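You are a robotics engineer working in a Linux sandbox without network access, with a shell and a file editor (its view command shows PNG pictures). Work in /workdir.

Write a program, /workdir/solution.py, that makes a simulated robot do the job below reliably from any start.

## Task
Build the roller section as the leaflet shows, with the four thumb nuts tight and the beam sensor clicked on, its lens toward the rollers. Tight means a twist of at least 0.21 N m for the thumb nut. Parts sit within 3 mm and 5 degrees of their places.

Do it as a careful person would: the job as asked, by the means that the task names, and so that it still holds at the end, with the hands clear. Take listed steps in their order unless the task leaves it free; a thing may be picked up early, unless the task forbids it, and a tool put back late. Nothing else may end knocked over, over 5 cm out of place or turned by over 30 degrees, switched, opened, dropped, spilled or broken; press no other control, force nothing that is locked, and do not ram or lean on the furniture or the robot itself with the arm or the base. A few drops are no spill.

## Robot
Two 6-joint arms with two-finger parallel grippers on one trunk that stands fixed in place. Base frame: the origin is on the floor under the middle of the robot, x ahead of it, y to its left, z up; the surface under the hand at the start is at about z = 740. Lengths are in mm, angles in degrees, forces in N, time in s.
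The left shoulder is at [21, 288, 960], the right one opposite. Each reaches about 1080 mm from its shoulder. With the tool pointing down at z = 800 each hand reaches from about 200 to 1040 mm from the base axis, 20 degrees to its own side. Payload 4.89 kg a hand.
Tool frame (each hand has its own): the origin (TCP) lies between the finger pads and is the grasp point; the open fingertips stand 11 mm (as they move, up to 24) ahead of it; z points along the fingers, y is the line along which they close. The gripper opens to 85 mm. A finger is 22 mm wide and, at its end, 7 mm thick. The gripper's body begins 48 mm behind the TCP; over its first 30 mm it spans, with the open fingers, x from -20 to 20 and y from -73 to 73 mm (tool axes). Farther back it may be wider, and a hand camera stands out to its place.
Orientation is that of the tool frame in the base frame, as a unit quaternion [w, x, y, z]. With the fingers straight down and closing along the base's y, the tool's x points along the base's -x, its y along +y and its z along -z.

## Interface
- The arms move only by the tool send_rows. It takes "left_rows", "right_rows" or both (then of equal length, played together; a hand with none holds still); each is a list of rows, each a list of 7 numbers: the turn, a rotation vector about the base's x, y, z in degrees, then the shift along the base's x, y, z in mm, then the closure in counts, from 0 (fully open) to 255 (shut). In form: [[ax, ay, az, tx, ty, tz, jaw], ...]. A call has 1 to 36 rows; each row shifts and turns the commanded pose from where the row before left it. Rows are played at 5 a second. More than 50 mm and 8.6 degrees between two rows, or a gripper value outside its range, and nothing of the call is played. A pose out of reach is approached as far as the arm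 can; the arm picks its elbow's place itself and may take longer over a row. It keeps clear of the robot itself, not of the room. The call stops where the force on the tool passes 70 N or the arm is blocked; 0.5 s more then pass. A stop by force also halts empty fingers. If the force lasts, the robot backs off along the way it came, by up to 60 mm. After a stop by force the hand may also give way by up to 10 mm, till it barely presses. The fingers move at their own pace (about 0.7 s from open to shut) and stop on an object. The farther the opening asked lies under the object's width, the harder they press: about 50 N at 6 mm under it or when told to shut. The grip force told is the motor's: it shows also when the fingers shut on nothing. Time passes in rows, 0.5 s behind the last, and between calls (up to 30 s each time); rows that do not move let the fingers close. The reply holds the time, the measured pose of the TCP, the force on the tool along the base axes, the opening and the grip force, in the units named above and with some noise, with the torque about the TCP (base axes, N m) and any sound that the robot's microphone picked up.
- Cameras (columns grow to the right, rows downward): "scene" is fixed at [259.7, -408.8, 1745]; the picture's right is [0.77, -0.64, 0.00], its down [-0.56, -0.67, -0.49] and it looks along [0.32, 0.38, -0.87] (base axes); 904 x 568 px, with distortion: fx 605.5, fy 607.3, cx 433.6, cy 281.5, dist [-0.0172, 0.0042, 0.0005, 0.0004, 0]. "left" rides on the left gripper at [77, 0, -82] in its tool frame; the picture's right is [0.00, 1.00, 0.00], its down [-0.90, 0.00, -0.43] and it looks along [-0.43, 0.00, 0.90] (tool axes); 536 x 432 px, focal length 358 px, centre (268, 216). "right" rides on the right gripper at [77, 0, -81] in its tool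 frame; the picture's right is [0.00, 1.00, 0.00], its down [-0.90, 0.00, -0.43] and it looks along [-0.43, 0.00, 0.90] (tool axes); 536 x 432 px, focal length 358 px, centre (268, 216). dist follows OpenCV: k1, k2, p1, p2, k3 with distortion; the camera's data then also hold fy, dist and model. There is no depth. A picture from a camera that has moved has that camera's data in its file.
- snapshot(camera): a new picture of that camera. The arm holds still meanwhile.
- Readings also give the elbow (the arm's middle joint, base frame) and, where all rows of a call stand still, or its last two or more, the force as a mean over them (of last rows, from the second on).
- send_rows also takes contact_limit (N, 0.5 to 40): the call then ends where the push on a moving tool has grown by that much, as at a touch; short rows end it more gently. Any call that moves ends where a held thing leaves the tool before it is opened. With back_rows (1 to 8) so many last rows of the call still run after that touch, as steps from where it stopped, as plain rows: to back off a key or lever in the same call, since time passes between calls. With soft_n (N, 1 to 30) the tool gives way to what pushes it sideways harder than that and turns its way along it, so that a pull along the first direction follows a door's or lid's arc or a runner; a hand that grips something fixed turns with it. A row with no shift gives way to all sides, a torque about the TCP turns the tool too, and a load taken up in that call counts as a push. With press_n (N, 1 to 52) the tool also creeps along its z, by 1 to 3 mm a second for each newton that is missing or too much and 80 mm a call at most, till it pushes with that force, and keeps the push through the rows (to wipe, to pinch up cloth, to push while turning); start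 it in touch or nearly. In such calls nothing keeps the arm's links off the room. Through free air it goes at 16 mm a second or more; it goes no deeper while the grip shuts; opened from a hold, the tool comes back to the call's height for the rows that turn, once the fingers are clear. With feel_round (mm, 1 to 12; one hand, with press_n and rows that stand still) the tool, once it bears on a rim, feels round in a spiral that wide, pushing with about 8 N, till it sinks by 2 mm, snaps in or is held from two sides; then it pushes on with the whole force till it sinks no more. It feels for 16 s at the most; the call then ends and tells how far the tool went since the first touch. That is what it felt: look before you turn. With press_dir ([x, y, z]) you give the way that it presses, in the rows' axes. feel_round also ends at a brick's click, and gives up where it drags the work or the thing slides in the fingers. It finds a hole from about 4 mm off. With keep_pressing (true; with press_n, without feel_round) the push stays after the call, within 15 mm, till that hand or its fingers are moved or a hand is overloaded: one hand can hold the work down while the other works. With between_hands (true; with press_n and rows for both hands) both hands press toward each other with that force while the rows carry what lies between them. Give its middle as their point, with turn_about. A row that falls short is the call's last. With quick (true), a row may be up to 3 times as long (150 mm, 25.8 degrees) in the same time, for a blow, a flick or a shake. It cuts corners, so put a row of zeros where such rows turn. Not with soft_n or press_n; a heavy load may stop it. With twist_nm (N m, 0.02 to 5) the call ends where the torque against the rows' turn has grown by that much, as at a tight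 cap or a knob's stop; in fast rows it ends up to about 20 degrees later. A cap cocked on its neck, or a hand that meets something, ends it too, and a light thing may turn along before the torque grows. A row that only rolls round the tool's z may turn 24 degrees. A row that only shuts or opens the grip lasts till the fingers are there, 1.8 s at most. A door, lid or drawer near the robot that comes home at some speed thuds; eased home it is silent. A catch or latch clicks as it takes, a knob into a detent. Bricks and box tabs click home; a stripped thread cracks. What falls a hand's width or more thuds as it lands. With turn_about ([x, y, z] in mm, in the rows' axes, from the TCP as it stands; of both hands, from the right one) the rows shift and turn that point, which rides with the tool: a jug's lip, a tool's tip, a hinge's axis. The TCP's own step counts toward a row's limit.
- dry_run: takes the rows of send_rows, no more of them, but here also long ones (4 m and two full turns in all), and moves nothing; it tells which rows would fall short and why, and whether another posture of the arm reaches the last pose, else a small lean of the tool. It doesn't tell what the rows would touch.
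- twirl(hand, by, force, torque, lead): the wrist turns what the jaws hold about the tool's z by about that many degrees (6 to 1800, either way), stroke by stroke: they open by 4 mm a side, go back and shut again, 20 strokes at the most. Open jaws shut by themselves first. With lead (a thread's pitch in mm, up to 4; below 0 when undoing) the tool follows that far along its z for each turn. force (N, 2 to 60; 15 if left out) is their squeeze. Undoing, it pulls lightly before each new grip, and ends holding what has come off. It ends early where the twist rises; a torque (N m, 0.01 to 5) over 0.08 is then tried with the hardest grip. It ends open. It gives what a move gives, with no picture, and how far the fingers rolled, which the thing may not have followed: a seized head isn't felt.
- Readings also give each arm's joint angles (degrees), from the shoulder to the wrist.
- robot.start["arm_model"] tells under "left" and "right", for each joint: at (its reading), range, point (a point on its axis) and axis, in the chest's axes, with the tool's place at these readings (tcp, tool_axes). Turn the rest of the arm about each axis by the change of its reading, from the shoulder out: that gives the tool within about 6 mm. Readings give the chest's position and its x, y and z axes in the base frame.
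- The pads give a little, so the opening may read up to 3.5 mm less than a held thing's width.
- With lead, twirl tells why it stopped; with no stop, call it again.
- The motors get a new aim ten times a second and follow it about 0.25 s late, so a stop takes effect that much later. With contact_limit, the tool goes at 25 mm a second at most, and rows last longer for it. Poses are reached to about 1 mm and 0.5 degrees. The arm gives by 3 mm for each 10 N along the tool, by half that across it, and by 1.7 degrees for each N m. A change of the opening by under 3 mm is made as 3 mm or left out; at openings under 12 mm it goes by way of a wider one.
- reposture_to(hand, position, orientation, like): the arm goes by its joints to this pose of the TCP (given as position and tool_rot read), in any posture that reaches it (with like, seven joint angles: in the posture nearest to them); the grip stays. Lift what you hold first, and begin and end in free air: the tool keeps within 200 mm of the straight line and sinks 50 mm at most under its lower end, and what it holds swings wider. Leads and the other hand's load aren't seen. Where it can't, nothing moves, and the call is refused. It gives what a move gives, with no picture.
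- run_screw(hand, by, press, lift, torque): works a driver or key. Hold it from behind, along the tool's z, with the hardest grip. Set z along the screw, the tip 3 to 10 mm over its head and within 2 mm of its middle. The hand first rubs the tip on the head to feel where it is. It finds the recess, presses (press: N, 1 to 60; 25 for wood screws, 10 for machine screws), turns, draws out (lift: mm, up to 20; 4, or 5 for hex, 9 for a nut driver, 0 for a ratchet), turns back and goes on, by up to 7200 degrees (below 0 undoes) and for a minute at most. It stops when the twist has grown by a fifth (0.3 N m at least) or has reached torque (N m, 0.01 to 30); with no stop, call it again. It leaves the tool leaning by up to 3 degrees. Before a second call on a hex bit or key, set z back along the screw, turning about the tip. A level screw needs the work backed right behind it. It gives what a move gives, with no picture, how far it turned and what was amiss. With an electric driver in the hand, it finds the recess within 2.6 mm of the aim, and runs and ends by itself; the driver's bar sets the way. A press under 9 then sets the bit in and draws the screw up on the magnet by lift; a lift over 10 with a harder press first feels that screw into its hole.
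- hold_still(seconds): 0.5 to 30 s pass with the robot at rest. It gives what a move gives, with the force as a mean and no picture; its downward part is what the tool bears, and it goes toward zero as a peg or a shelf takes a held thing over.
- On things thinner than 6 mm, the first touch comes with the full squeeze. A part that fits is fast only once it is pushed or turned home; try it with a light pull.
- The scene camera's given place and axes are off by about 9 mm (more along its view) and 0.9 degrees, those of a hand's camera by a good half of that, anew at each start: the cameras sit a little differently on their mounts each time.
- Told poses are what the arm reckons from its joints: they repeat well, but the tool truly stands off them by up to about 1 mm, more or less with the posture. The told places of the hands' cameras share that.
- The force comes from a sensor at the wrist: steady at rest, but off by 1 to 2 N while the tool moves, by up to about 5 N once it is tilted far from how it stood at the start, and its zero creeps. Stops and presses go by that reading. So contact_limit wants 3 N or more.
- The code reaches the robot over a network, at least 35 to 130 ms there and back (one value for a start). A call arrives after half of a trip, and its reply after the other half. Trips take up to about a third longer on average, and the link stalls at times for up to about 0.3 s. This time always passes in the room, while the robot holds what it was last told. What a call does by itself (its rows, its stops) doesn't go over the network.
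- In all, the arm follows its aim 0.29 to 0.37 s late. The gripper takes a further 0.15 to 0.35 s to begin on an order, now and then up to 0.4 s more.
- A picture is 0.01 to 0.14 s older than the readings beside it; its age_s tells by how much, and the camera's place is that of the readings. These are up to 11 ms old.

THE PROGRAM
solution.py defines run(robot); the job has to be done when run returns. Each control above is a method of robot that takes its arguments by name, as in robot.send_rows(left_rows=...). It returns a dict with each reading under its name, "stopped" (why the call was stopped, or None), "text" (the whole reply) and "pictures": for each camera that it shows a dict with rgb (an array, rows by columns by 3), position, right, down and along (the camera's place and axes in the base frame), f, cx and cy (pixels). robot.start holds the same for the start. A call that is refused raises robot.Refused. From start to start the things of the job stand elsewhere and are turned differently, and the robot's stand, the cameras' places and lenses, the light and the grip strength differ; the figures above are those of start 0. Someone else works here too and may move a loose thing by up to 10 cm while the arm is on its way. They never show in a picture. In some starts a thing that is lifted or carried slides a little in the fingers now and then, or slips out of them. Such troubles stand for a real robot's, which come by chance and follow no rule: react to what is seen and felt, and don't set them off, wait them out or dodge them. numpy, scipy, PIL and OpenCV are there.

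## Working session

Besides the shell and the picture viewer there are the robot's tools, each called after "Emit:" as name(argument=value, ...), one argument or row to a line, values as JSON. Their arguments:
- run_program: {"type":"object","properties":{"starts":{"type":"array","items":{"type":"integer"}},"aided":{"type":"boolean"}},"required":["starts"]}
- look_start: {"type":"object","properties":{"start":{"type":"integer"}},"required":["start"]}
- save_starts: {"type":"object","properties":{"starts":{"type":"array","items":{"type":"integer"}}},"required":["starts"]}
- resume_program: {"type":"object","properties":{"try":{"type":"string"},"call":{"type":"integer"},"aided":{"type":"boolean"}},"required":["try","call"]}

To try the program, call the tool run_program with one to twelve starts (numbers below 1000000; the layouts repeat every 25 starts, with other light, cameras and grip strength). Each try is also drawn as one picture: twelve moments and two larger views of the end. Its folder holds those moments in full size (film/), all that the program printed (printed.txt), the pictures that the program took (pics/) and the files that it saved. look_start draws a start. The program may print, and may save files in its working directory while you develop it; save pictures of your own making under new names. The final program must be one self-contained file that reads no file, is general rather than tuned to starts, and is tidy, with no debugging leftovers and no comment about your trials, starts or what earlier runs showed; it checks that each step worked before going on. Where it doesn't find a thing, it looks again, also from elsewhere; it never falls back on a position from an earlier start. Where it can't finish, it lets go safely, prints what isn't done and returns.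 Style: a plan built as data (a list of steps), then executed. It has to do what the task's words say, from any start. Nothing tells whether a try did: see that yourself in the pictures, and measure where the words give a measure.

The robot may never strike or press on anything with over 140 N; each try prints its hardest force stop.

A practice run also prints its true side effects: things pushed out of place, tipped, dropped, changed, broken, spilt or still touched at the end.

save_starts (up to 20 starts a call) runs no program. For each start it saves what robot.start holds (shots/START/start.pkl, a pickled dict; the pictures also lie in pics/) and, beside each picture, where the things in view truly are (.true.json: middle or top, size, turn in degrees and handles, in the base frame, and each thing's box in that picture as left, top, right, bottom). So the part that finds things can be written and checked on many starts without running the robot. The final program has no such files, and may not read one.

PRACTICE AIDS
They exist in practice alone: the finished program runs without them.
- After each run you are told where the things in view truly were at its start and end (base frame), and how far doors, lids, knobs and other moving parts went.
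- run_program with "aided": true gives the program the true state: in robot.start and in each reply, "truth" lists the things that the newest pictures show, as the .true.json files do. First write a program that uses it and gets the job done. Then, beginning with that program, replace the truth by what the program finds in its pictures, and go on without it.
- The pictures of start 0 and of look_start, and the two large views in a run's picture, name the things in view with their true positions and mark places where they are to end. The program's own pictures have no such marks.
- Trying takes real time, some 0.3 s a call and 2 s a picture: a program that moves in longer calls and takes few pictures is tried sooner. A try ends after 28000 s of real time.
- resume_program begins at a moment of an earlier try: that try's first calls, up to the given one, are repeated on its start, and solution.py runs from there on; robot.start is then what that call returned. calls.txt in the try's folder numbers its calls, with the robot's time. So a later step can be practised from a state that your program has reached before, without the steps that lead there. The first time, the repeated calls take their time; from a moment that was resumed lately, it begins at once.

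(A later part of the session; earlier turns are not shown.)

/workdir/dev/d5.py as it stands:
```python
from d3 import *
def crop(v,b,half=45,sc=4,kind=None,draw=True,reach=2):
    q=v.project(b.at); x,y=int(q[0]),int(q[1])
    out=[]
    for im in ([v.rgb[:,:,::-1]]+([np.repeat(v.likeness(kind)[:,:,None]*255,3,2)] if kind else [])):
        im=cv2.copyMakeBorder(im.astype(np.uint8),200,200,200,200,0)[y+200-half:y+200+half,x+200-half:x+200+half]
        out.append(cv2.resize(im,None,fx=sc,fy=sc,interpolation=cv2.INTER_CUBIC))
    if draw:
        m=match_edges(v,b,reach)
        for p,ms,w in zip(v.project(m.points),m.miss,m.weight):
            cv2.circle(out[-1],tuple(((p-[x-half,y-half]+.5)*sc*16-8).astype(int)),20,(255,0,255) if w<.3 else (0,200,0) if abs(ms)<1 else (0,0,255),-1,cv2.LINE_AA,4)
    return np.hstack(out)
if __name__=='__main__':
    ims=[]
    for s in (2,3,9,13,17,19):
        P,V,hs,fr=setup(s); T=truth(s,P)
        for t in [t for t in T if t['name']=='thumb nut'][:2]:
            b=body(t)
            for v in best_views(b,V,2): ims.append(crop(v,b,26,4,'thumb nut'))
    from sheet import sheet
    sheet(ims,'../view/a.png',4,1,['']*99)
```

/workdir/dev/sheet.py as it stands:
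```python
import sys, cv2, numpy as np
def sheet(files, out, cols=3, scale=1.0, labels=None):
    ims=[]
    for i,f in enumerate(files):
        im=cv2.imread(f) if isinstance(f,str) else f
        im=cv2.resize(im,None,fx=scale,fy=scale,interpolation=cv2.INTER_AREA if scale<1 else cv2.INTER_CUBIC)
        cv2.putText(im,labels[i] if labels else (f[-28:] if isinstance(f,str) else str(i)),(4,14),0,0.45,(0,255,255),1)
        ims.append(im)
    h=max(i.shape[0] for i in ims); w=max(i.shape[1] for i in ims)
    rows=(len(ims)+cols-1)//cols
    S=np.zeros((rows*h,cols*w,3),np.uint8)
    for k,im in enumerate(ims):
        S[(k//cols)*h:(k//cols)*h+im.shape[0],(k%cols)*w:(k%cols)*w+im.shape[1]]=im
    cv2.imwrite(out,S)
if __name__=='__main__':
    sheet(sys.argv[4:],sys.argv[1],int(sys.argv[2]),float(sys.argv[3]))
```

```bash
cd /workdir/dev; cat src/40_hand.py src/50_plan.py
```

```text
# ------------------------------------------------------------------------------------ the arms

MOUNT = pose(np.array([[0, -0.90262, -0.43043], [1, 0, 0], [0, -0.43043, 0.90262]]), (77, 0, -82))
DOWN = pose(np.diag([-1.0, 1.0, -1.0]))
HAND_LENGTH, WRIST_LENGTH, ARM_OFFSET, FULL_STRETCH = 242.0, 100.0, 134.0, 816.0
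Posture = namedtuple('Posture', 'stretch roll bend joints')


def pointing(at, yaw=0.0, pitch=0.0):
    """A tool pose with the fingers down, leaning by pitch toward the heading yaw."""
    return flat(*at, yaw) @ turn(Y, -pitch) @ DOWN


class Trouble(Exception):
    """Something did not work out as it should."""


class Link:
    """The robot and its newest readings."""

    def __init__(self, robot):
        self.robot, self.readings = robot, robot.start

    def call(self, control, **arguments):
        try:
            reply = getattr(self.robot, control)(**arguments)
        except self.robot.Refused as refusal:
            raise Trouble(f'{control} was refused: {refusal}') from refusal
        if 'left_position' in reply:
            self.readings = reply
        return reply

    def heard(self, sound):
        return any('heard' in line and sound in line for line in self.readings['text'].splitlines())


class Hand:
    """One arm with its gripper and camera."""

    def __init__(self, link, name):
        self.link, self.name = link, name
        self.side = 1 if name == 'left' else -1
        self.base = np.add(link.readings['chest position'], link.robot.start['arm_model'][name]['point'][0])
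        self.mount, self.jaw, self.failed_at = MOUNT.copy(), 0, []

    def reading(self, what):
        return np.array(self.link.readings[f'{self.name}_{what}'], float)

    @property
    def tool(self):
        w, x, y, z = self.reading('tool_rot')
        return pose(Rotation.from_quat([x, y, z, w]).as_matrix(), self.reading('position'))

    @property
    def width(self):
        return float(self.reading('grip_width'))

    def posture(self, tool):
        """How far the arm is stretched at a tool pose, how its wrist is rolled and bent, and where that is."""
        wrist = tool[:3, 3] - HAND_LENGTH * tool[:3, 2] - self.base
        aside = math.asin(min(1.0, ARM_OFFSET / math.hypot(*wrist[:2])))
        bearing = math.atan2(wrist[1], wrist[0]) + self.side * aside
        cos, sin = math.cos(bearing), math.sin(bearing)
        ahead, across = np.array([cos, sin, 0]), np.array([-sin, cos, 0])
        link = unit(ahead * -tool[2, 2] + Z * (ahead @ tool[:3, 2]))
        end = wrist - WRIST_LENGTH * link
        roll = heading((-link @ tool[:3, 0], -link @ tool[:3, 1]))
        joints = self.base + np.array([wrist, end, end + self.side * ARM_OFFSET * across])
        return Posture(math.hypot(end @ ahead, end[2]), roll, math.degrees(math.asin(across @ tool[:3, 2])), joints)

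    def strain(self, tool):
        """A cost that grows toward the limits of the arm, and is infinite beyond them."""
        stretch, roll, bend, _ = self.posture(tool)
        crossing = -self.side * tool[1, 3]
        if not (230 < stretch <= FULL_STRETCH and abs(roll) < 170 and abs(bend) < 62 and crossing < 260):
            return math.inf
        return float(np.interp(stretch, (780, 806, 816), (0, 1.3, 6))) + 0.004 * abs(roll) + 0.004 * max(0, crossing + 100)

    def reluctance(self, tool):
        """A cost for poses like those at which the hand has failed before."""
        return 5 * sum(np.abs(tool - other)[:3, 3].max() < 8 and np.abs(tool - other)[:3, :3].max() < 0.12
                       for other in self.failed_at)

    def pulled_in(self, tool, spare=2.0):
        """The pose, shifted toward the arm's base as far as is needed to reach it."""
        inward = unit((self.base - tool[:3, 3] + HAND_LENGTH * tool[:3, 2]) * (1, 1, 0))
        for _ in range(3):
            tool = moved(tool, inward * 1.1 * max(0.0, self.posture(tool).stretch - FULL_STRETCH + spare))
        return tool

    def looking_at(self, target, distance, yaw, pitch=0.0):
        """The tool pose at which the camera has the target in the middle of its picture."""
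        tool = pointing((0, 0, 0), yaw, pitch)
        return moved(tool, target - apply(tool @ self.mount, distance * Z))

    def way_to(self, goal):
        """Poses on a straight line to the goal, turning so that the wrist does not roll past its stop."""
        start, ways = self.tool, []
        shortest = (heading(goal[:3, 1]) - heading(start[:3, 1]) + 180) % 360 - 180
        for spin in (shortest, shortest - math.copysign(360, shortest)):
            lean = turn_vector(inverse(turn(Z, spin) @ start) @ goal)
            line = goal[:3, 3] - start[:3, 3]
            count = math.ceil(max(np.linalg.norm(line) / 40, (abs(spin) + np.linalg.norm(lean)) / 7.5, 1))
            ways.append([pose((turn(Z, t * spin) @ start @ turn(lean, t))[:3, :3], start[:3, 3] + t * line)
                         for t in np.linspace(0, 1, count + 1)])
        return min(ways, key=lambda way: np.abs(np.diff([self.posture(tool).roll for tool in way])).sum() + len(way))

    def send(self, rows, **options):
        """Plays rows of turns and shifts. Gives the reason if they were stopped."""
        rows = [[*map(float, row), self.jaw] for row in rows]
        for first in range(0, len(rows), 36):
            stopped = self.link.call('send_rows', **{f'{self.name}_rows': rows[first:first + 36]}, **options)['stopped']
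            if stopped:
                return stopped
        return None

    def rows_through(self, goals, step=45.0, turn_step=8.0):
        rows, start = [], self.tool
        for goal in goals:
            change = np.r_[turn_vector(goal @ inverse(start)), goal[:3, 3] - start[:3, 3]]
            count = math.ceil(max(np.linalg.norm(change[:3]) / turn_step, np.linalg.norm(change[3:]) / step, 0.01))
            rows += [change / count] * count
            start = goal
        return rows

    def go(self, *goals, step=45.0, rest=0, **options):
        return self.send(self.rows_through(goals, step) + [np.zeros(6)] * rest, **options)

    def slide(self, by, step=45.0, rest=0, **options):
        return self.go(moved(self.tool, by), step=step, rest=rest, **options)

    def upright_way(self, start, height):
        """Poses straight above or below a pose up to a height, as far as the arm reaches them."""
        rises = np.linspace(0, height - start[2, 3], 2 + int(abs(height - start[2, 3]) / 25))
        return [self.pulled_in(moved(start, rise * Z), 0.0) for rise in rises[1:]]

    def settle(self, goal, points, tolerance):
        """Brings points that ride with the tool to where they are at the goal. Gives the largest miss.

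        The arm makes no small steps, so each correction goes by way of a pose a little higher.
        """
        for attempt in range(5):
            misses = (apply(goal, points) - apply(self.tool, points))[:, :2]
            worst = np.linalg.norm(misses, axis=1).max()
            if worst < tolerance * (1 + 0.15 * attempt) or attempt == 4:
                return worst
            aim = goal
            if np.abs(turn_vector(goal @ inverse(self.tool))).max() < 0.3:
                aim = moved(self.tool, np.r_[misses.mean(0), goal[2, 3] - self.tool[2, 3]])
            self.go(moved(aim, 4 * Z), aim, rest=1)

    @staticmethod
    def lost(stopped):
        return 'left the' in stopped

    def set_opening(self, width):
        self.jaw = int(round(np.clip(255 * (1 - width / 85.3), 0, 255)))

    def grip(self, width):
        self.set_opening(width)
        self.send([np.zeros(6)])

    def snap(self):
        picture = self.link.call('snapshot', camera=self.name)['pictures'][self.name]
        axes = Rotation.from_matrix(np.stack([picture[k] for k in ('right', 'down', 'along')], 1)).as_matrix()
        return View(picture, pose(axes @ MOUNT[:3, :3].T, self.reading('position')), self.width, self)


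# ------------------------------------------------------------------------------------ room for the gripper

def spaced(low, high, step):
    return np.linspace(low, high, math.ceil((high - low) / step) + 1)


def skin(x, y, z, step):
    """Points all over the surface of a box."""
    points = np.array(list(itertools.product(*(spaced(*span, step) for span in (x, y, z)))))
    return points[((points == points.min(0)) | (points == points.max(0))).any(1)]


# How thick a finger and its links are, by the height above its tip.
FINGER = ((0, 7.5), (10, 7.5), (10.4, 13.7), (35, 13.7), (41, 21), (47, 31), (56, 32), (67, 39), (80, 44), (96, 50))


@lru_cache
def finger_points(width, opening):
    """Points around the room that the fingers and their links sweep as they shut from an opening to a width."""
    layers, inner = [], opening / 2
    for rise in (*np.arange(0, 54, 3.5), *range(56, 103, 6)):
        outer = min(inner + np.interp(rise, *zip(*FINGER)), 73)
        half, z = 11 if rise < 36 else 14, tip_lead(width) - rise
        ring = np.array(list(itertools.product(spaced(-half, half, 3), spaced(width / 2, outer, 3), [z])))
        layers.append(ring[(np.abs(ring[:, 0]) == half) | (ring[:, 1] == outer) | (rise == 0)])
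        if rise > 36:
            layers.append([(x, y, z) for x in (-20, 20) for y in spaced(width / 2, inner + 13, 4)])
    points = np.vstack(layers)
    return np.vstack([points, points * (1, -1, 1)])


BODY_POINTS = np.vstack([skin((-20, 20), (-25, 25), (-78, -48), 9), skin((20, 70), (-15, 15), (-135, -105), 9),
                         apply(MOUNT, skin((-22, 22), (-22, 22), (-35, 2), 8))]
                        + [np.c_[circle((0, 0), 45, 24), np.full(24, z)] for z in range(-186, -77, 12)])
WRIST_RADIUS = 65


class Room:
    """How high things stand within an area, with margins of several sizes around them."""

    def __init__(self, bodies, area, margins=(6.0, 3.5, 2.0, 1.0), cell=1.0):
        self.corner, self.cell = area[0], cell
        heights = np.zeros(((area[1] - area[0]) / cell).astype(int), np.float32)
        for body in bodies:
            body.draw_top(heights, self.corner, cell)
        self.maps = []
        for margin in margins:
            span = np.arange(-int(margin / cell), int(margin / cell) + 1) * cell
            disk = (np.hypot(span, span[:, None]) <= margin + 0.3).astype(np.uint8)
            self.maps.append(np.maximum(cv2.dilate(heights, disk) + 0.6 * margin, TABLE + 0.5))
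        self.wide = cv2.dilate(self.maps[0], np.ones((int(1.6 * WRIST_RADIUS / cell),) * 2, np.uint8)) + WRIST_RADIUS

    def overlap(self, points, heights):
        """By how much the points would have to rise to clear a map."""
        cells = ((points[:, :2] - self.corner) / self.cell).round().astype(int)
        return (heights.take(np.ravel_multi_index(cells.T, heights.shape, 'clip')) - points[:, 2]).max()

    def arm_overlap(self, hand, tool):
        return max(self.overlap(apply(tool, BODY_POINTS), self.maps[0]), self.overlap(hand.posture(tool).joints, self.wide))

    def tightness(self, points):
        """A cost that grows as the points come near to things."""
        return next((cost for cost, heights in zip((0, 1, 3, 8), self.maps) if self.overlap(points, heights) < 0), math.inf)


def around(point, reach):
    return point[:2] + np.array([[-reach], [reach]])


# ------------------------------------------------------------------------------------ grasps
# A grasp is the tool's pose in the axes of the part. A twin is a turn that leaves the part as it is
# or, in taking it, one by which it tips into the pads as they shut. Costs tell how awkward each is.

Grasp = namedtuple('Grasp', 'tool width cost taken put')


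def pinch(point, pitch, dip, width):
    """The tool pose aimed at a point, with the fingers' lowest corner dip under that."""
    lean = math.radians(pitch)
    return pointing(point, 0, pitch) @ shift(z=(dip - 11 * abs(math.sin(lean))) / math.cos(lean) - tip_lead(width))


def twins(rolls=(), level=0.0):
    """A long part turned end for end, and rolled either way about a line along it."""
    return [(turn(Z, yaw) @ shift(z=level) @ turn(X, roll) @ shift(z=-level), 0.2 * abs(roll))
            for roll in (0, *rolls, *np.negative(rolls)) for yaw in (0, 180)]


def lengthwise(width, level, dips, offsets, best_offset, taken=twins(), put=twins()):
    """Grasps across a long part. Offsets count toward the camera, which should see that end."""
    return [Grasp(pinch((-along, 0, level), pitch, dip + dip_per_degree * abs(pitch), width), width,
                  cost + 0.04 * abs(along - best_offset) + (0.05 if pitch > 0 else -0.09) * pitch, taken, put)
            for dip, dip_per_degree, cost in dips for along in offsets
            for pitch in (0, 12, 24, 32, 40, 48, -15, -28, -36, -44, -52)]


def nut_grasps():
    flats = [(turn(Z, 22.5 + 45 * i), 0) for i in range(8)]
    return [Grasp(pinch((0, 0, 2), pitch, 6 + 0.045 * pitch, 25.9), 25.9, 0.08 * pitch, flats, flats)
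            for pitch in (0, 10, 19, 28, 35)]


def sensor_grasps():
    """Grasps across each pair of faces, from all round."""
    grasps = []
    for faces, width, cost in ((shift(), 25.9, 0), (turn(Z, 90), 22.0, 1), (turn(X, 90), 40.0, 2)):
        for side, lean, yaw in itertools.product((0, 90, 180, 270), (0, 12, -12, 24, -24, 35, -35, 45), (0, 180)):
            axes = faces @ turn(Y, side + lean) @ pointing((0, 0, 0), yaw)
            skews = [(axes @ turn(axis, angle) @ inverse(axes), 0.25 * abs(angle))
                     for axis, angle in ((X, 0), (X, 15), (X, -15), (Z, 15), (Z, -15))]
            grasps += [Grasp(axes @ shift(z=-back), width, cost + extra, skews, skews[:1]) for back, extra in ((21.5, 0), (27, 4))]
    return grasps


@lru_cache
def grasps_of(kind):
    """The grasps of a kind of part at which neither the palm nor the camera meets it, the cheapest first."""
    rolling = twins((9, 16, 22))
    nudging = [(twin @ shift(y=aside), cost + 4) for twin, cost in twins((9,)) for aside in (-3, 3)]
    roller = lengthwise(24.5, 0, ((5.5, 0.1, 0), (3.0, 0.08, 3)), range(-60, 65, 10), 20, rolling + nudging, rolling)
    grasps = {
        'lane roller': roller,
        'brake roller': roller,
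        'keeper bar': lengthwise(15.8, 0, ((2.3, 0, 0),), range(-3, 82, 7), 46),
        'guide rail': lengthwise(15.8, 7, ((6.5, 0.12, 0),), range(-3, 82, 7), 46),
        'thumb nut': nut_grasps(),
        'end stop': lengthwise(18.0, 17, ((10, 0.1, 0), (3, 0.1, 2)), range(-60, 65, 12), 24, twins((8, 15, 22, 29, 35), 17)),
        'beam sensor': sensor_grasps(),
    }[kind]
    return sorted((grasp for grasp in grasps if SHAPES[kind].depth(apply(grasp.tool, BODY_POINTS), 8).max() < -5),
                  key=lambda grasp: grasp.cost)


# A hold is a way for a hand to have a part at one place: which twin of its pose is meant, and how
# wide the fingers stand before they shut or after they let go. Gaps beside the part come with costs.
Hold = namedtuple('Hold', 'cost twin opening')
TAKING_GAPS, PUTTING_GAPS = ((8.0, 0), (5.5, 0.5), (3.5, 2), (2.2, 5)), ((5.5, 0), (3.5, 0.2), (2.2, 0.6))


def best_hold(hand, grasp, at, room, taking, most_tilt=58):
    best = Hold(math.inf, None, None)
    gaps = TAKING_GAPS if taking else PUTTING_GAPS
    for twin, cost in grasp.taken if taking else grasp.put:
        tool = at @ twin @ grasp.tool
        if cost >= best.cost or -tool[2, 2] < math.cos(math.radians(most_tilt)):
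            continue
        cost += hand.strain(tool) + 3 * (1 + tool[2, 2]) + hand.reluctance(tool)
        if cost >= best.cost or hand.posture(moved(tool, 25 * Z)).stretch > FULL_STRETCH + 1:
            continue
        if room.arm_overlap(hand, tool) > 0:
            continue
        for gap, penalty in reversed(gaps):
            opening = round(grasp.width + 2 * gap + 22 * abs(tool[2, 1]))
            total = cost + penalty + room.tightness(apply(tool, finger_points(grasp.width, opening))) * (1 if taking else 0.4)
            if total == math.inf:
                break
            if total < best.cost:
                best = Hold(total, twin, opening)
    return best


# ------------------------------------------------------------------------------------ planning

Move = namedtuple('Move', 'cost part hand grasp pick goal place')
STAGE_STANCES = {'beam sensor': [shift(z=20), shift(z=11) @ turn(Y, 90)]}
EXTRA_MOVE = 12.0


class Planner:
    """Finds moves that bring parts to their seats among the given bodies.

    An offer tells, for a hand and a grasp, the cost of the best goal, that goal and the hold there.
    """

    def __init__(self, hands, bodies, top):
        self.hands, self.bodies, self.top = hands, bodies, top

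    def without(self, body):
        return Planner(self.hands, [other for other in self.bodies if other is not body], self.top)

    @cached_property
    def room(self):
        return Room(self.bodies, BENCH)

    def offer(self, kind, goals, most_tilt=58):
        """The offer of some goals, which come as pairs of a cost and a pose."""
        goals = sorted(goals, key=lambda entry: entry[0])

        @lru_cache(None)
        def best_goal(hand, i):
            best = (math.inf, None, None)
            for cost, goal in itertools.takewhile(lambda entry: entry[0] < best[0], goals):
                hold = best_hold(hand, grasps_of(kind)[i], goal, self.room, False, most_tilt)
                if cost + hold.cost < best[0]:
                    best = (cost + hold.cost, goal, hold)
            return best
        return best_goal

    def best_move(self, part, offer, best=None):
        """The cheapest move of a part that is not among the bodies, unless the best so far is cheaper."""
        for (i, grasp), hand in itertools.product(enumerate(grasps_of(part.kind)), self.hands):
            cost = grasp.cost
            if best and cost + 1.5 > best.cost:
                break
            pick = best_hold(hand, grasp, part.pose, self.room, True)
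            if cost + pick.cost < (best.cost if best else math.inf):
                onward, goal, place = offer(hand, i)
                if place:
                    cost += pick.cost + onward + np.linalg.norm(goal[:3, 3] - part.at) / 300
                    best = cheapest([best, Move(cost, part, hand, grasp, pick, goal, place)])
        return best

    def stages(self, kind):
        """Poses in which a part of the kind can be put down on free parts of the bench, left, middle and right."""
        bare = self.top * (self.room.maps[0][::COARSE_CELL, ::COARSE_CELL] < TABLE + 1)
        free = COARSE_CELL * cv2.distanceTransform(bare, cv2.DIST_L2, 3)
        x, y = BENCH[0][:, None, None] + COARSE_CELL * np.indices(free.shape)
        poses = []
        for rest, yaw in itertools.product(STAGE_STANCES.get(kind, [shift(z=-SHAPES[kind].low[2])]),
                                           range(0, 360 if kind == 'beam sensor' else 180, 45)):
            model = Body(kind, turn(Z, yaw) @ rest)
            half = int(model.radius / COARSE_CELL) + 1
            footprint = covered([model], (2 * half + 1,) * 2, around(model.at, half * COARSE_CELL), COARSE_CELL)
            clear = cv2.erode(free, footprint.astype(np.uint8), borderValue=0)
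            merit = np.minimum(clear, 60) - 0.2 * np.maximum(x - 800, 0) - 0.04 * np.abs(y)
            for zone in (y > 200, np.abs(y) <= 200, y < -200):
                best = np.unravel_index(np.where(zone, merit, -np.inf).argmax(), merit.shape)
                if clear[best] > 15:
                    poses.append(flat(x[best], y[best], TABLE, yaw) @ rest)
        return poses

    def seat_offer(self, kind, seat):
        return self.offer(kind, [(0, seat)], 26 if kind == 'beam sensor' else 58)

    def staged_offer(self, kind, offer):
        """The offer to put a part down where the given offer can be taken up next."""
        moves = (self.best_move(Body(kind, at), offer) for at in self.stages(kind))
        return self.offer(kind, [(move.cost + EXTRA_MOVE, move.part.pose) for move in moves if move])

    def first_move(self, parts, seat, later=None):
        """The first of at most three moves that bring one of the parts to the seat.

        With later, the planner for the time when the seat is ready, it is a move to a free spot.
        """
        kind, onward, best = parts[0].kind, later or self, None
        planners = [self.without(part) for part in parts]
        offer = onward.seat_offer(kind, seat)
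        for extra in range(3):
            offer = onward.staged_offer(kind, offer) if extra else offer
            for planner, part in zip(planners, parts) if extra or not later else ():
                best = planner.best_move(part, offer, best)
            if best and best.cost < EXTRA_MOVE * (extra + 1.5):
                break
        return best

    def clearing_move(self, parts, seat, best):
        """A move that takes a loose part out of the way of one of the parts, unless the best so far is cheaper."""
        offer = self.seat_offer(parts[0].kind, seat)
        for part in parts:
            for other in near(part, self.bodies, 0):
                planner = self.without(other)
                then = planner.without(part).best_move(part, offer) if other.loose and other not in parts else None
                if then and not (best and best.cost < then.cost + EXTRA_MOVE):
                    aside = [(then.cost + EXTRA_MOVE / 2, at) for at in self.stages(other.kind)]
                    best = planner.best_move(other, self.offer(other.kind, aside), best)
        return best

    def next_move(self, parts, seat):
        best = self.first_move(parts, seat)
        return best if best and best.pick.cost < 8 else self.clearing_move(parts, seat, best)


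def cheapest(moves):
    return min(filter(None, moves), key=lambda move: move.cost, default=None)
```

```bash
cd /workdir/dev; cat src/60_cell.py src/70_work.py src/80_job.py
```

```text
# ------------------------------------------------------------------------------------ the work cell

# Places of the left hand for looking over the bench, as x, y, z and pitch; the right hand's are mirrored.
PARKED = (450, 480, 1100)
FAR_LOOKS = ((*PARKED, 0), (740, 480, 1090, 0), (880, 330, 1040, 10), (720, 130, 1070, 0), (470, 130, 1100, 0))
NEAR_LOOKS = tuple((x, y, z, pitch) for x, z, pitch, ys in ((570, 960, -8, (90, 300, 510)), (740, 970, -8, (510, 300, 90)),
                                                           (900, 970, 0, (90, 300, 510))) for y in ys)


class Cell:
    """The two hands, what is known to stand on the bench, and how the hands get about over it."""

    def __init__(self, robot):
        link = Link(robot)
        self.hands = [Hand(link, 'left'), Hand(link, 'right')]
        self.frame, self.others, self.seats, self.top = None, [], {}, None

    @property
    def bodies(self):
        return [self.frame, *self.others] if self.frame else []

    def loose(self, kind):
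        return [body for body in self.others if body.kind == kind and body.loose]

    def planner(self, coming=()):
        return Planner(self.hands, [*self.bodies, *coming], self.top)

    def move_frame(self, to):
        self.frame.pose = to
        for body, seat in self.seats.items():
            body.pose = to @ seat

    def travel(self, hand, goal, load=None):
        """Takes a hand, and what it carries, up over everything on the way and down to a pose."""
        room = Room([body for body in self.bodies if body is not load], BENCH, (22.0,), 4.0)
        points = [finger_points(0, round(hand.width)), BODY_POINTS]
        if load:
            points.append(apply(inverse(hand.tool) @ load.pose, np.vstack([load.shape.corners, load.shape.dots[::3, :3]])))
        points, way = np.vstack(points), hand.way_to(goal)
        heights = np.maximum(room.maps[0], TABLE + 55)
        level = max(tool[2, 3] + room.overlap(apply(tool, points), heights) for tool in way)
        across = [hand.pulled_in(moved(tool, max(0.0, level - tool[2, 3]) * Z)) for tool in way]
        up = hand.upright_way(way[0], level) if level > way[0][2, 3] else []
        down = hand.upright_way(goal, level)[-2::-1] + [goal] if level > goal[2, 3] else []
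        stopped = hand.go(*up, *across[1:], *down, rest=2)
        if stopped:
            raise Trouble(f'the {hand.name} hand was stopped on its way: {stopped}')

    def park(self, hand):
        goal = pointing(np.multiply(PARKED, (1, hand.side, 1)))
        if np.abs(hand.tool - goal).max() > 5:
            self.travel(hand, goal)

    def use(self, hand):
        """Leaves the bench to one hand."""
        self.park(next(other for other in self.hands if other is not hand))

    def look(self, hand, tools):
        self.use(hand)
        hand.set_opening(85)
        views = []
        for tool in tools:
            self.travel(hand, hand.pulled_in(tool, 8.0))
            views.append(hand.snap())
        return views

    def sweep(self, places):
        return [view for hand in self.hands
                for view in self.look(hand, [pointing((x, y * hand.side, z), 0, pitch) for x, y, z, pitch in places])]

    def look_at(self, point, yaws, distance=250.0, pitch=10.0):
        """Pictures of a point from those of some directions that the nearer hand can manage."""
        hand = self.hands[int(point[1] < 0)]
        tools = [hand.looking_at(point, distance, yaw, pitch) for yaw in yaws]
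        return self.look(hand, [tool for tool in tools if hand.strain(hand.pulled_in(tool, 8.0)) < math.inf
                                and hand.posture(tool).stretch < FULL_STRETCH + 60])

    def find_frame(self, views):
        guesses = itertools.islice(spot(views, 'frame', [], BENCH), 2)
        frames = [Body('frame', place) for place in guesses]
        if not frames:
            raise Trouble('the frame is not to be seen')
        return frames[0]

    def calibrate_cameras(self, views):
        """Finds the frame, and from it how each camera sits. Gives the pictures taken for that."""
        rough, taken, poses = self.find_frame(views), [], []
        self.frame = rough
        for hand in self.hands:
            target = np.r_[rough.at[:2], TABLE + 40] + (0, 50 * hand.side, 0)
            own = self.look(hand, [hand.looking_at(target - (back, 0, 0), 290, yaw * hand.side, pitch)
                                   for yaw, pitch, back in ((0, 0, 0), (75, -10, 40), (-75, 20, 40))])
            taken += own
            own = [view for view in views if view.hand is hand][-2:] + own
            frame = Body('frame', poses[0] if poses else rough.pose)
            calibrate(hand, own, frame)
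            frame.pose = right_way_round(frame, own)
            calibrate(hand, own, frame)
            if belief(frame, own) < BELIEVED:
                raise Trouble('the frame does not match the pictures')
            poses.append(frame.pose)
        self.frame.pose = nudged(poses[0], offset(*poses) / 2)
        return taken

    def follow_frame(self, views):
        """Finds the frame again, and forgets the parts that no longer sit in it."""
        frame = Body('frame', self.frame.pose)
        fit(frame, best_views(frame, views, 4), LYING, list(self.seats))
        if belief(frame, best_views(frame, views, 4), list(self.seats)) < BELIEVED:
            frame = self.find_frame(views)
            if frame.pose[:3, 0] @ self.frame.pose[:3, 0] < 0:
                frame.pose = frame.pose @ turn(Z, 180)
            fit(frame, best_views(frame, views, 4), LYING, (), BY_COLOUR + FINE)
        self.move_frame(frame.pose)

    def find_all(self, views):
        """Finds everything that does not sit in the frame. Gives the kinds of parts that are short."""
        known, short = [self.frame, *self.seats], []
        for kind, search in SEARCH.items():
            count = search.count - sum(body.kind == kind for body in known)
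            found = find(views, kind, count, known) if count else []
            known += found
            if len(found) < count and kind not in ('tray', 'leaflet'):
                short.append(kind)
        self.others = known[1:]
        for sensor in self.loose('beam sensor'):
            orient(sensor, views)
        return short

    def survey(self):
        """Looks over the whole bench, and again from nearer if a part does not show."""
        views = self.sweep(FAR_LOOKS)
        if self.top is None:
            views += self.calibrate_cameras(views)
        else:
            self.follow_frame(views)
        if self.find_all(views):
            views += self.sweep(NEAR_LOOKS)
            self.find_all(views)
        self.top = bench_top(views, self.others)


# ------------------------------------------------------------------------------------ handling parts

# How a part goes into its seat: from how high, how true its ends have to be, the force that ends
# the way down, and how far above its seat it then rests.
Entry = namedtuple('Entry', 'hover tolerance touch rest')
ENTRIES = {
    'lane roller': Entry(30, 0.8, 8, 0),
    'brake roller': Entry(30, 0.8, 8, 0),
    'keeper bar': Entry(58, 0.45, 12, 0),
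    'guide rail': Entry(50, 0.45, 12, 0),
    'thumb nut': Entry(36, 0.5, 4, 5.5),
    'end stop': Entry(42, 0.8, 10, 0),
    'beam sensor': Entry(24, 0.45, 5, 1.2),
}
ON_BENCH = Entry(30, 3.0, 5, 0)
SEARCH_STEPS = ((0, 0), (0, 0), (0.7, 0), (-0.7, 0), (0, 0.7), (0, -0.7))
ARM_STIFFNESS = 2.0
IN_HAND, FRAME_PLAY = np.array([5, 0.3, 3, 0.3, 3, 0.2]), np.array([2, 2, 0.5, 0.1, 0.1, 1])


def pushing(hand):
    return hand.reading('contact_force')[2]


def lower(hand, depth, touch):
    """Goes down till the depth is reached or something is touched. Gives how far it fell short."""
    start, free = hand.tool[2, 3], pushing(hand)
    stopped = hand.slide(-depth * Z, step=4, rest=1, contact_limit=touch)
    if stopped and hand.lost(stopped):
        raise Trouble('the part slipped out of the fingers')
    return depth - (start - hand.tool[2, 3]) + max(0.0, pushing(hand) - free) / ARM_STIFFNESS


def rise(hand, height):
    return hand.go(*hand.upright_way(hand.tool, hand.tool[2, 3] + height), rest=1)


def check_grip(hand, move):
    if abs(hand.width - move.grasp.width) > 3:
        raise Trouble(f'the {move.part.kind} is not between the fingers')


def sight(cell, part, view):
    """Refines where a loose part and its neighbours lie, from a picture taken close above it."""
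    others = near(part, cell.bodies, 60)
    roller = part.kind.endswith('roller')
    leeway = (3, 3, 3, 0.01, 1.5, 3) if roller else in_own_axes((3, 3, 0.3, 0.1, 0.1, 5), flat(0, 0, 0, 0) @ level(part.pose))
    fit(part, [view], leeway, others, rounds(Edges.by_contrast, 6, 4) + FINE)
    part.trust = belief(part, [view], others)
    if part.trust < 0.3:
        raise Trouble(f'the {part.kind} is not where it was')


def level(at):
    """The turn of a pose without its heading."""
    axis = at[:3, np.abs(at[2, :3]).argmin()]
    return turn(Z, -heading(axis)) @ pose(at[:3, :3])


def take(cell, move):
    """Looks at the part from above, grips it and lifts it."""
    hand, part, grasp = move.hand, move.part, move.grasp
    cell.use(hand)
    hand.set_opening(move.pick.opening)
    cell.travel(hand, hand.pulled_in(moved(part.pose @ move.pick.twin @ grasp.tool, 65 * Z)))
    before = part.pose
    sight(cell, part, hand.snap())
    if np.abs(apply(part.pose, part.shape.corners) - apply(before, part.shape.corners)).max() > 2.5:
        room = Room([body for body in cell.bodies if body is not part], around(part.at, 400))
        if best_hold(hand, grasp._replace(taken=[(move.pick.twin, 0)]), part.pose, room, True).cost > move.pick.cost + 6:
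            return False
    tool = part.pose @ move.pick.twin @ grasp.tool
    hand.go(moved(tool, 26 * Z), rest=1)
    hand.settle(moved(tool, 26 * Z), [(0, 0, 20)], 0.6 if move.pick.cost > 4 else 1.5)
    if lower(hand, hand.tool[2, 3] - tool[2, 3], 6) > 2.5:
        hand.failed_at.append(tool)
        rise(hand, 30)
        raise Trouble(f'something is in the way at the {part.kind}')
    hand.grip(0)
    rise(hand, 25)
    part.pose = hand.tool @ inverse(grasp.tool)
    if abs(hand.width - grasp.width) > 3:
        hand.failed_at.append(tool)
    check_grip(hand, move)
    return True


def sight_in_hand(cell, move, view, held, with_frame):
    """From one picture: how the part sits in the fingers, which is returned, and where the frame is."""
    part = move.part
    part.pose = view.tool @ held
    leeway = in_own_axes(IN_HAND, level(inverse(move.grasp.tool)) if part.kind == 'beam sensor' else shift())
    fit(part, [view], leeway, (), rounds(Edges.by_contrast, 8, 5) + FINE)
    part.trust = belief(part, [view])
    if with_frame:
        frame, covers = Body('frame', cell.frame.pose), [part, *cell.seats]
        fit(frame, [view], FRAME_PLAY, covers, rounds(Edges.by_contrast, 5, 4) + FINE)
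        frame.trust = belief(frame, [view], covers)
        if frame.trust < 0.25:
            raise Trouble('the frame is not where it was')
        cell.move_frame(frame.pose)
    return inverse(view.tool) @ part.pose


def put(cell, move, seat=None):
    """Carries the held part over its goal, lines it up by sight and lowers it till it rests there."""
    hand, part = move.hand, move.part
    entry, held = ON_BENCH if seat is None else ENTRIES[part.kind], inverse(move.grasp.tool)
    ends = np.outer((-0.8, 0.8), part.shape.high * X) + part.shape.low * Z

    def aim(aside=(0, 0)):
        goal = move.goal if seat is None else cell.frame.pose @ seat
        return moved(goal @ move.place.twin @ inverse(held), np.r_[aside, 0])

    def above(aside=(0, 0)):
        return moved(aim(aside), entry.hover * Z)

    cell.travel(hand, above(), part)
    for aside in SEARCH_STEPS:
        for _ in range(3):
            check_grip(hand, move)
            view = hand.snap()
            held = sight_in_hand(cell, move, view, held, seat is not None)
            start = hand.tool
            hand.settle(above(aside), apply(held, ends), entry.tolerance)
            if np.abs(apply(hand.tool @ held, ends) - apply(start @ held, ends)).max() < 1.5:
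                break
        short = lower(hand, hand.tool[2, 3] - aim()[2, 3] - entry.rest + 3, entry.touch) - 3
        if short < 2.5:
            part.pose = aim() @ held
            return
        hand.go(above(aside), rest=2)
    hand.failed_at.append(aim())
    raise Trouble(f'the {part.kind} does not go into its place')


def let_go(move):
    move.hand.grip(move.place.opening)
    rise(move.hand, 45)


def confirm(cell, move):
    """Checks in a picture that the part has stayed where it was put."""
    part = Body(move.part.kind, move.part.pose)
    view, others = move.hand.snap(), near(move.part, cell.bodies)
    fit(part, [view], (2, 2, 1, 0.01, 0.3, 0.5), others)
    part.trust = belief(part, [view], others)
    if part.trust < 0.25 or np.linalg.norm(part.at - move.part.at) > 3:
        raise Trouble(f'the {part.kind} has not stayed in its place')


def lay_in(cell, move):
    let_go(move)
    confirm(cell, move)


# ------------------------------------------------------------------------------------ nuts and the sensor

TIGHT, SNUG, THREAD_PITCH, MOST_TURNS = 0.45, 0.2, 1.0, 10


def best_stroke(cell, hand, nut):
    """The tool pose at which to start turning a seated nut, its opening, and how far it can turn from there."""
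    room = Room([body for body in cell.bodies if body is not nut], around(nut.at, 400))
    strokes = []
    for grasp in grasps_of(nut.kind):
        tools = [nut.pose @ turn(Z, 22.5 - 22.5 * i) @ grasp.tool for i in range(16)]
        costs = [best_hold(hand, grasp._replace(put=[(turn(Z, 22.5 - 22.5 * i), 0)]), nut.pose, room, False).cost for i in range(16)]
        rolls = [hand.posture(tool).roll for tool in tools]
        for first, count in itertools.product(range(0, 16, 2), (2, 4, 6, 8)):
            passed = np.arange(first, first + count + 1) % 16
            if np.abs(np.diff(np.take(rolls, passed))).max() < 90:
                strokes.append((np.take(costs, passed).max() + grasp.cost + 10 / count, tools[first], 22.5 * count))
    cost, tool, span = min(strokes, key=lambda stroke: stroke[0])
    if cost == math.inf:
        raise Trouble('there is no room to turn the nut')
    return tool, span


def screw_down(cell, move):
    """Runs the nut down its stud stroke by stroke, then tightens it in small steps."""
    hand, nut = move.hand, move.part
    nut.pose = nut.pose @ inverse(move.place.twin) @ turn(Z, 0)
    start, span = best_stroke(cell, hand, nut)
    axis, height, turned_by, snug = nut.at, ENTRIES[nut.kind].rest, 0.0, False

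    def twist():
        lever = hand.tool[:3, 3] - axis
        return hand.reading('ft_torque')[2] + np.cross(lever, hand.reading('contact_force'))[2] / 1000

    def spin(degrees, sink=0.0, **options):
        count = math.ceil(abs(degrees) / 7.5)
        rows = [np.array([0, 0, degrees, 0, 0, -sink]) / count] * count
        return hand.send(rows, turn_about=[*map(float, axis - hand.tool[:3, 3])], **options)

    def angle():
        return (heading(start[:3, 1]) - heading(hand.tool[:3, 1]) + 90) % 360 - 90

    hand.grip(38)
    rise(hand, 22)
    hand.go(*hand.way_to(moved(start, (height + 22) * Z))[1:])
    while turned_by < 360 * MOST_TURNS:
        hand.go(moved(start, (height + 3) * Z), moved(start, height * Z), step=8, rest=1)
        idle = twist()
        hand.grip(0)
        check_grip(hand, move)
        snug = snug or bool(spin(-span, 1.5, twist_nm=SNUG))
        while snug and angle() < span - 3:
            spin(-5)
            if abs(twist() - idle) > TIGHT:
                let_go(move._replace(place=move.place._replace(opening=38)))
                if turned_by + angle() < 360 * 3.5:
                    raise Trouble('the nut jams on its stud')
                return
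        snug = snug and abs(twist() - idle) > SNUG / 2
        turned_by += span
        height = max(0.0, height - THREAD_PITCH * span / 360)
        hand.grip(38)
        spin(angle())
    rise(hand, 45)
    raise Trouble('the nut does not get tight')


def click_on(cell, move):
    """Presses the sensor onto its peg till it snaps in."""
    hand = move.hand
    for force in (25, 40, 52):
        hand.send([np.zeros(6)] * 8, press_n=force, press_dir=[0, 0, -1])
        if hand.link.heard('snap'):
            break
    clicked = hand.link.heard('snap')
    hand.slide(pushing(hand) / ARM_STIFFNESS * Z)
    lay_in(cell, move)
    if not clicked:
        raise Trouble('the sensor does not click on')


# ------------------------------------------------------------------------------------ the job

# A step does something with a part of a kind, whose seat is given in the frame's axes.
Step = namedtuple('Step', 'title action kind seat finish')
ATTEMPTS, MOST_MOVES, BRAKE_SLOT = 5, 8, 6


def carry(cell, move, seat=None, finish=lay_in):
    """Makes one move: to a seat, where it is finished as the step asks, or to a free spot of the bench."""
    part, hand, origin = move.part, move.hand, move.part.pose
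    if not take(cell, move):
        return
    try:
        put(cell, move, seat)
    except Trouble:
        if abs(hand.width - move.grasp.width) < 3:
            set_down(cell, move, origin)
        raise
    if seat is None:
        let_go(move)
    else:
        finish(cell, move)
        part.loose, cell.seats[part] = False, inverse(cell.frame.pose) @ part.pose


def set_down(cell, move, origin):
    """Lays a held part on a free spot, or else back where it came from."""
    planner, kind = cell.planner().without(move.part), move.part.kind
    offer = planner.offer(kind, [(0, at) for at in planner.stages(kind)])
    _, goal, place = offer(move.hand, [grasp is move.grasp for grasp in grasps_of(kind)].index(True))
    move = move._replace(goal=goal, place=place) if place else move._replace(goal=origin, place=move.pick)
    move.part.pose = move.hand.tool @ inverse(move.grasp.tool)
    put(cell, move)
    let_go(move)


def parts_for(cell, step):
    parts = cell.loose(step.kind)
    if not parts:
        raise Trouble(f'no loose {step.kind} is to be seen')
    if step.kind == 'beam sensor':
        faces = heading(parts[0].pose[:3, 1])
        views = cell.look_at(parts[0].at, (faces + 200, faces + 20)) if abs(parts[0].pose[2, 1]) < 0.5 else []
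        orient(parts[0], views)
    return parts


def fit_part(cell, step, _):
    """Brings a part to the step's seat, by way of the bench if it needs another grasp or more room."""
    for _ in range(MOST_MOVES):
        goal = cell.frame.pose @ step.seat
        move = cell.planner().next_move(parts_for(cell, step), goal)
        if not move:
            raise Trouble(f'no grasp brings a {step.kind} to its place')
        carry(cell, move, step.seat if move.goal is goal else None, step.finish)
        if not move.part.loose:
            return
    raise Trouble(f'the {step.kind} takes too many moves')


def fetch_early(cell, step, coming):
    """Brings a part out from behind the frame now, if the parts that go on before it would wall it in."""
    before = itertools.takewhile(lambda other: other.kind != step.kind, (s for s in coming if s.action is fit_part))
    later = cell.planner([Body(other.kind, cell.frame.pose @ other.seat) for other in before])
    parts, goal = cell.loose(step.kind), cell.frame.pose @ step.seat
    move = later.first_move(parts, goal) if parts else None
    if parts and not (move and move.pick.cost < 6):
        move = cell.planner().first_move(parts, goal, later)
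        if move:
            carry(cell, move)


def build_plan():
    """The leaflet's steps, in its order."""
    def fitting(title, kind, x, y, z, yaw=0, finish=lay_in):
        return Step(title, fit_part, kind, flat(x, y, z, yaw), finish)

    sides = (('far', SIDE_Y), ('near', -SIDE_Y))
    stop = fitting('end stop', 'end stop', STOP_X, 0, 43.5, 90)
    sensor = fitting('beam sensor', 'beam sensor', PEG_X, SIDE_Y, 66, 180, click_on)
    return [
        *(fitting(f'lane roller in slot {slot}', 'lane roller', x, 0, 36, 90)
          for slot, x in enumerate(SLOTS, 1) if slot != BRAKE_SLOT),
        fitting(f'brake roller in slot {BRAKE_SLOT}', 'brake roller', SLOTS[BRAKE_SLOT - 1], 0, 36, 90),
        *(step._replace(title=f'{step.title} within reach', action=fetch_early) for step in (stop, sensor)),
        *(fitting(f'{side} keeper bar', 'keeper bar', 0, y, 50) for side, y in sides),
        *(fitting(f'{side} guide rail', 'guide rail', 0, y, 68) for side, y in sides),
        *(fitting(f'{side} {end} thumb nut', 'thumb nut', x, y, 90, finish=screw_down)
          for side, y in sides for end, x in (('left', -STUD_X), ('right', STUD_X))),
        stop,
        sensor,
    ]


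def recover(cell):
    for hand in cell.hands:
        hand.grip(max(hand.width + 6, 30))


def run(robot):
    cell, plan = Cell(robot), build_plan()
    fresh = False
    while plan:
        for attempt in range(ATTEMPTS):
            try:
                if not fresh:
                    cell.survey()
                fresh = False
                plan[0].action(cell, plan[0], plan[1:])
                fresh = True
                break
            except Trouble as trouble:
                print(f'{plan[0].title}: {trouble}')
                recover(cell)
        else:
            print('Not done:', ', '.join(step.title for step in plan))
            break
        plan.pop(0)
    for hand in cell.hands:
        cell.park(hand)
```

```bash
cd /workdir/dev; cat dbg.py; cat build.py; cat showpics.py; sed -n 1,40p d7.py
```

```text
import pickle,time,traceback
np.set_printoptions(precision=2, suppress=True, linewidth=200)
LOG=open('log.txt','w'); PICS=[]; NCALL=[0]; CELL=[]
def say(*a): print(*a,file=LOG,flush=True)
_call=Link.call
def call(self,control,**k):
    r=_call(self,control,**k); NCALL[0]+=1
    if control=='snapshot':
        h=k['camera']; p=dict(r['pictures'][h]); p['name']=h; p['truth']=r.get('truth'); p['rgb']=cv2.imencode('.jpg',p['rgb'],[1,96,cv2.IMWRITE_JPEG_SAMPLING_FACTOR,cv2.IMWRITE_JPEG_SAMPLING_FACTOR_444])[1]
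        p['tcp']=np.array(self.readings[h+'_position']); p['width']=self.readings[h+'_grip_width']
        if CELL and CELL[0].frame: p['bodies']=[(b.kind,b.pose,b.loose) for b in CELL[0].bodies]; p['mount']=CELL[0].hands[h=='right'].mount
        say('  #%d snap'%NCALL[0],len(PICS),h); PICS.append(p)
    else:
        h=k.get('hand') or ('left' if 'left_rows' in k else 'right')
        rows=k.get(h+'_rows'); o={a:b for a,b in k.items() if not a.endswith('_rows') and a not in('hand','turn_about')}
        extra=[l[:200] for l in r['text'].split('\n') if not l.startswith(('left','right','chest','time_s','joints allow'))]
        say('  #%d'%NCALL[0],h[0],len(rows or ()),np.array(rows)[:,:6].sum(0).round(1) if rows else '',o or '','->',r[h+'_position'],'t',r['time_s'],'F',r[h+'_contact_force'],'T',r[h+'_ft_torque'],'w',r[h+'_grip_width'],*extra)
    return r
Link.call=call
def wrap(name,before=None,after=None):
    f=globals()[name]
    def g(*a,**k):
        s=before(*a,**k) if before else None
        try: r=f(*a,**k)
        except Trouble as t: say('!',name,t); raise
        finally:
            if after: after(s,locals().get('r'),*a,**k)
        return r
    globals()[name]=g
def gd(g): return '%d/%d'%(-(g.tool@shift(z=20))[0,3],round(math.degrees(math.atan2(g.tool[0,2],-g.tool[2,2]))))
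def _c(cell,m,seat=None,finish=None):
    t=m.part.pose@m.pick.twin@m.grasp.tool
    say('MOVE #%d t%.0f'%(NCALL[0],cell.hands[0].link.readings['time_s']),m.part.kind,m.part.at.round(),'->',m.goal[:3,3].round(),'seat' if seat is not None else 'STAGE',m.hand.name,gd(m.grasp),'roll%.0f cost%.0f pk%.1f o%d pl%.1f o%d'%(math.degrees(math.asin(t[2,1])),m.cost,m.pick.cost,m.pick.opening,m.place.cost,m.place.opening))
wrap('carry',_c)
wrap('sight',lambda c,p,v:p.pose,lambda s,r,c,p,v:say(' sight',offset(s,p.pose),'%.2f'%p.trust))
_bel=belief; BEL=[]
def belief(*a,**k): r=_bel(*a,**k); BEL.append(r); return r
wrap('sight_in_hand',lambda c,m,v,h,w:c.frame.pose,lambda s,r,c,m,v,h,w:say(' inhand',offset(inverse(m.grasp.tool),inverse(v.tool)@m.part.pose),'frame',offset(s,c.frame.pose),np.array(BEL[-2:])))
wrap('lower',None,lambda s,r,*a:say(' lower',np.array(a[1:]),'short',r if r is None else round(r,1)))
wrap('confirm',None,lambda s,r,*a:say(' confirm %.2f'%BEL[-1]))
wrap('best_stroke',None,lambda s,r,*a:say(' stroke',r and (round(math.degrees(math.acos(min(1,-r[0][2,2])))),r[1])))
wrap('orient',lambda b,v:b.pose,lambda s,r,b,v:say(' orient',len(v),offset(s,b.pose)[3:],'%.2f'%lens_evidence(b.pose,v)))
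_set=Hand.settle
def settle(self,*a): n=NCALL[0]; r=_set(self,*a); say(' settle %.2f in %d'%(r,NCALL[0]-n)); return r
Hand.settle=settle
_fa=Cell.find_all
def find_all(self,v):
    r=_fa(self,v); say('FOUND #%d'%NCALL[0],len(v),'short',r,'frame',self.frame.at,round(heading(self.frame.pose[:3,0]),2),'low',[(b.kind[:5],round(b.trust,2)) for b in self.others if b.trust<.45 and b.loose]); return r
Cell.find_all=find_all
_ci=Cell.__init__
def ci(self,r): _ci(self,r); CELL.append(self)
Cell.__init__=ci
_run=run
def run(robot):
    t=time.time()
    try: _run(robot)
    except Exception: say(traceback.format_exc()); print(traceback.format_exc()[-400:])
    finally:
        say('END real %.0f cpu %.0f'%(time.time()-t,time.process_time())); pickle.dump(PICS,open('pics.pkl','wb'))
import glob,sys,os
here=os.path.dirname(os.path.abspath(__file__))
def source(upto=99):
    return ''.join(open(f).read() for f in sorted(glob.glob(here+'/src/*.py')) if int(os.path.basename(f)[:2])<=upto)
if __name__=='__main__':
    open(here+'/sol.py','w').write(source())
    open(here+'/../solution.py','w').write(source()+''.join(open(here+'/'+f).read() for f in sys.argv[1:]))
import sys,pickle,numpy as np
sys.path.insert(0,'/workdir/dev')
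from sheet import sheet
P=pickle.load(open(sys.argv[1]+'/pics.pkl','rb')); I=eval(sys.argv[2]) if len(sys.argv)>2 else range(len(P))
sheet([np.ascontiguousarray(P[i]['rgb'][:,:,::-1]) for i in I],'/workdir/view/a.png',int(sys.argv[3]) if len(sys.argv)>3 else 4,float(sys.argv[4]) if len(sys.argv)>4 else .6,[str(i) for i in I])
from d5 import *
def views(run):
    P=[p for p in pickle.load(open(f'../runs/{run}_start0/pics.pkl','rb'))]
    I=[i for i,p in enumerate(P) if p.get('name','left')!='scene']
    for p in P: p.setdefault('name','left')
    V,hs=mk([P[i] for i in I])
    for n in hs: hs[n].mount=M[0,n]
    return dict(zip(I,V))
def over(v,b,half,sc):
    q=v.project(b.at); x,y=int(q[0]),int(q[1])
    im=cv2.copyMakeBorder(((v.rgb[:,:,::-1]/255)**.55*255).astype(np.uint8),300,300,300,300,0)[y+300-half:y+300+half,x+300-half:x+300+half]
    im=cv2.resize(im,None,fx=sc,fy=sc,interpolation=cv2.INTER_CUBIC)
    pts=apply(b.pose,b.shape.outline(apply(inverse(b.pose),v.eye))[0])
    for p in v.project(pts): cv2.circle(im,tuple(((p-[x-half,y-half]+.5)*sc*16-8).astype(int)),20,(0,0,255),-1,cv2.LINE_AA,4)
    return im
if __name__=='__main__':
    V=views('011'); W=views('005'); ims=[]
    b=Body('thumb nut',flat(570,439,748,-86)); U=[W[i] for i in W if W[i].shows(b.at[None])[0] and np.linalg.norm(W[i].eye-b.at)<230]
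    fit(b,U,(3,3,.1,.1,.1,20),coarse=(),fine=(4,3,2,2)); print(b.at,len(U)); ims+=[over(v,b,45,6) for v in U[:3]]
    b=Body('thumb nut',flat(*V[1].tool[:2,3],748,heading(V[1].tool[:3,0])+22.5)); fit(b,[V[0],V[1]],(3,3,.1,.1,.1,20),coarse=(),fine=(4,3,2,2)); print(b.at)
    ims+=[over(V[i],b,45,6) for i in (0,1)]
    b=Body('thumb nut',V[2].tool@shift(z=19.4)@turn(X,180)@turn(Z,22.5)); ims.append(over(V[2],b,45,6))
    from sheet import sheet
    sheet(ims,'../view/a.png',3,1,['']*99)
```

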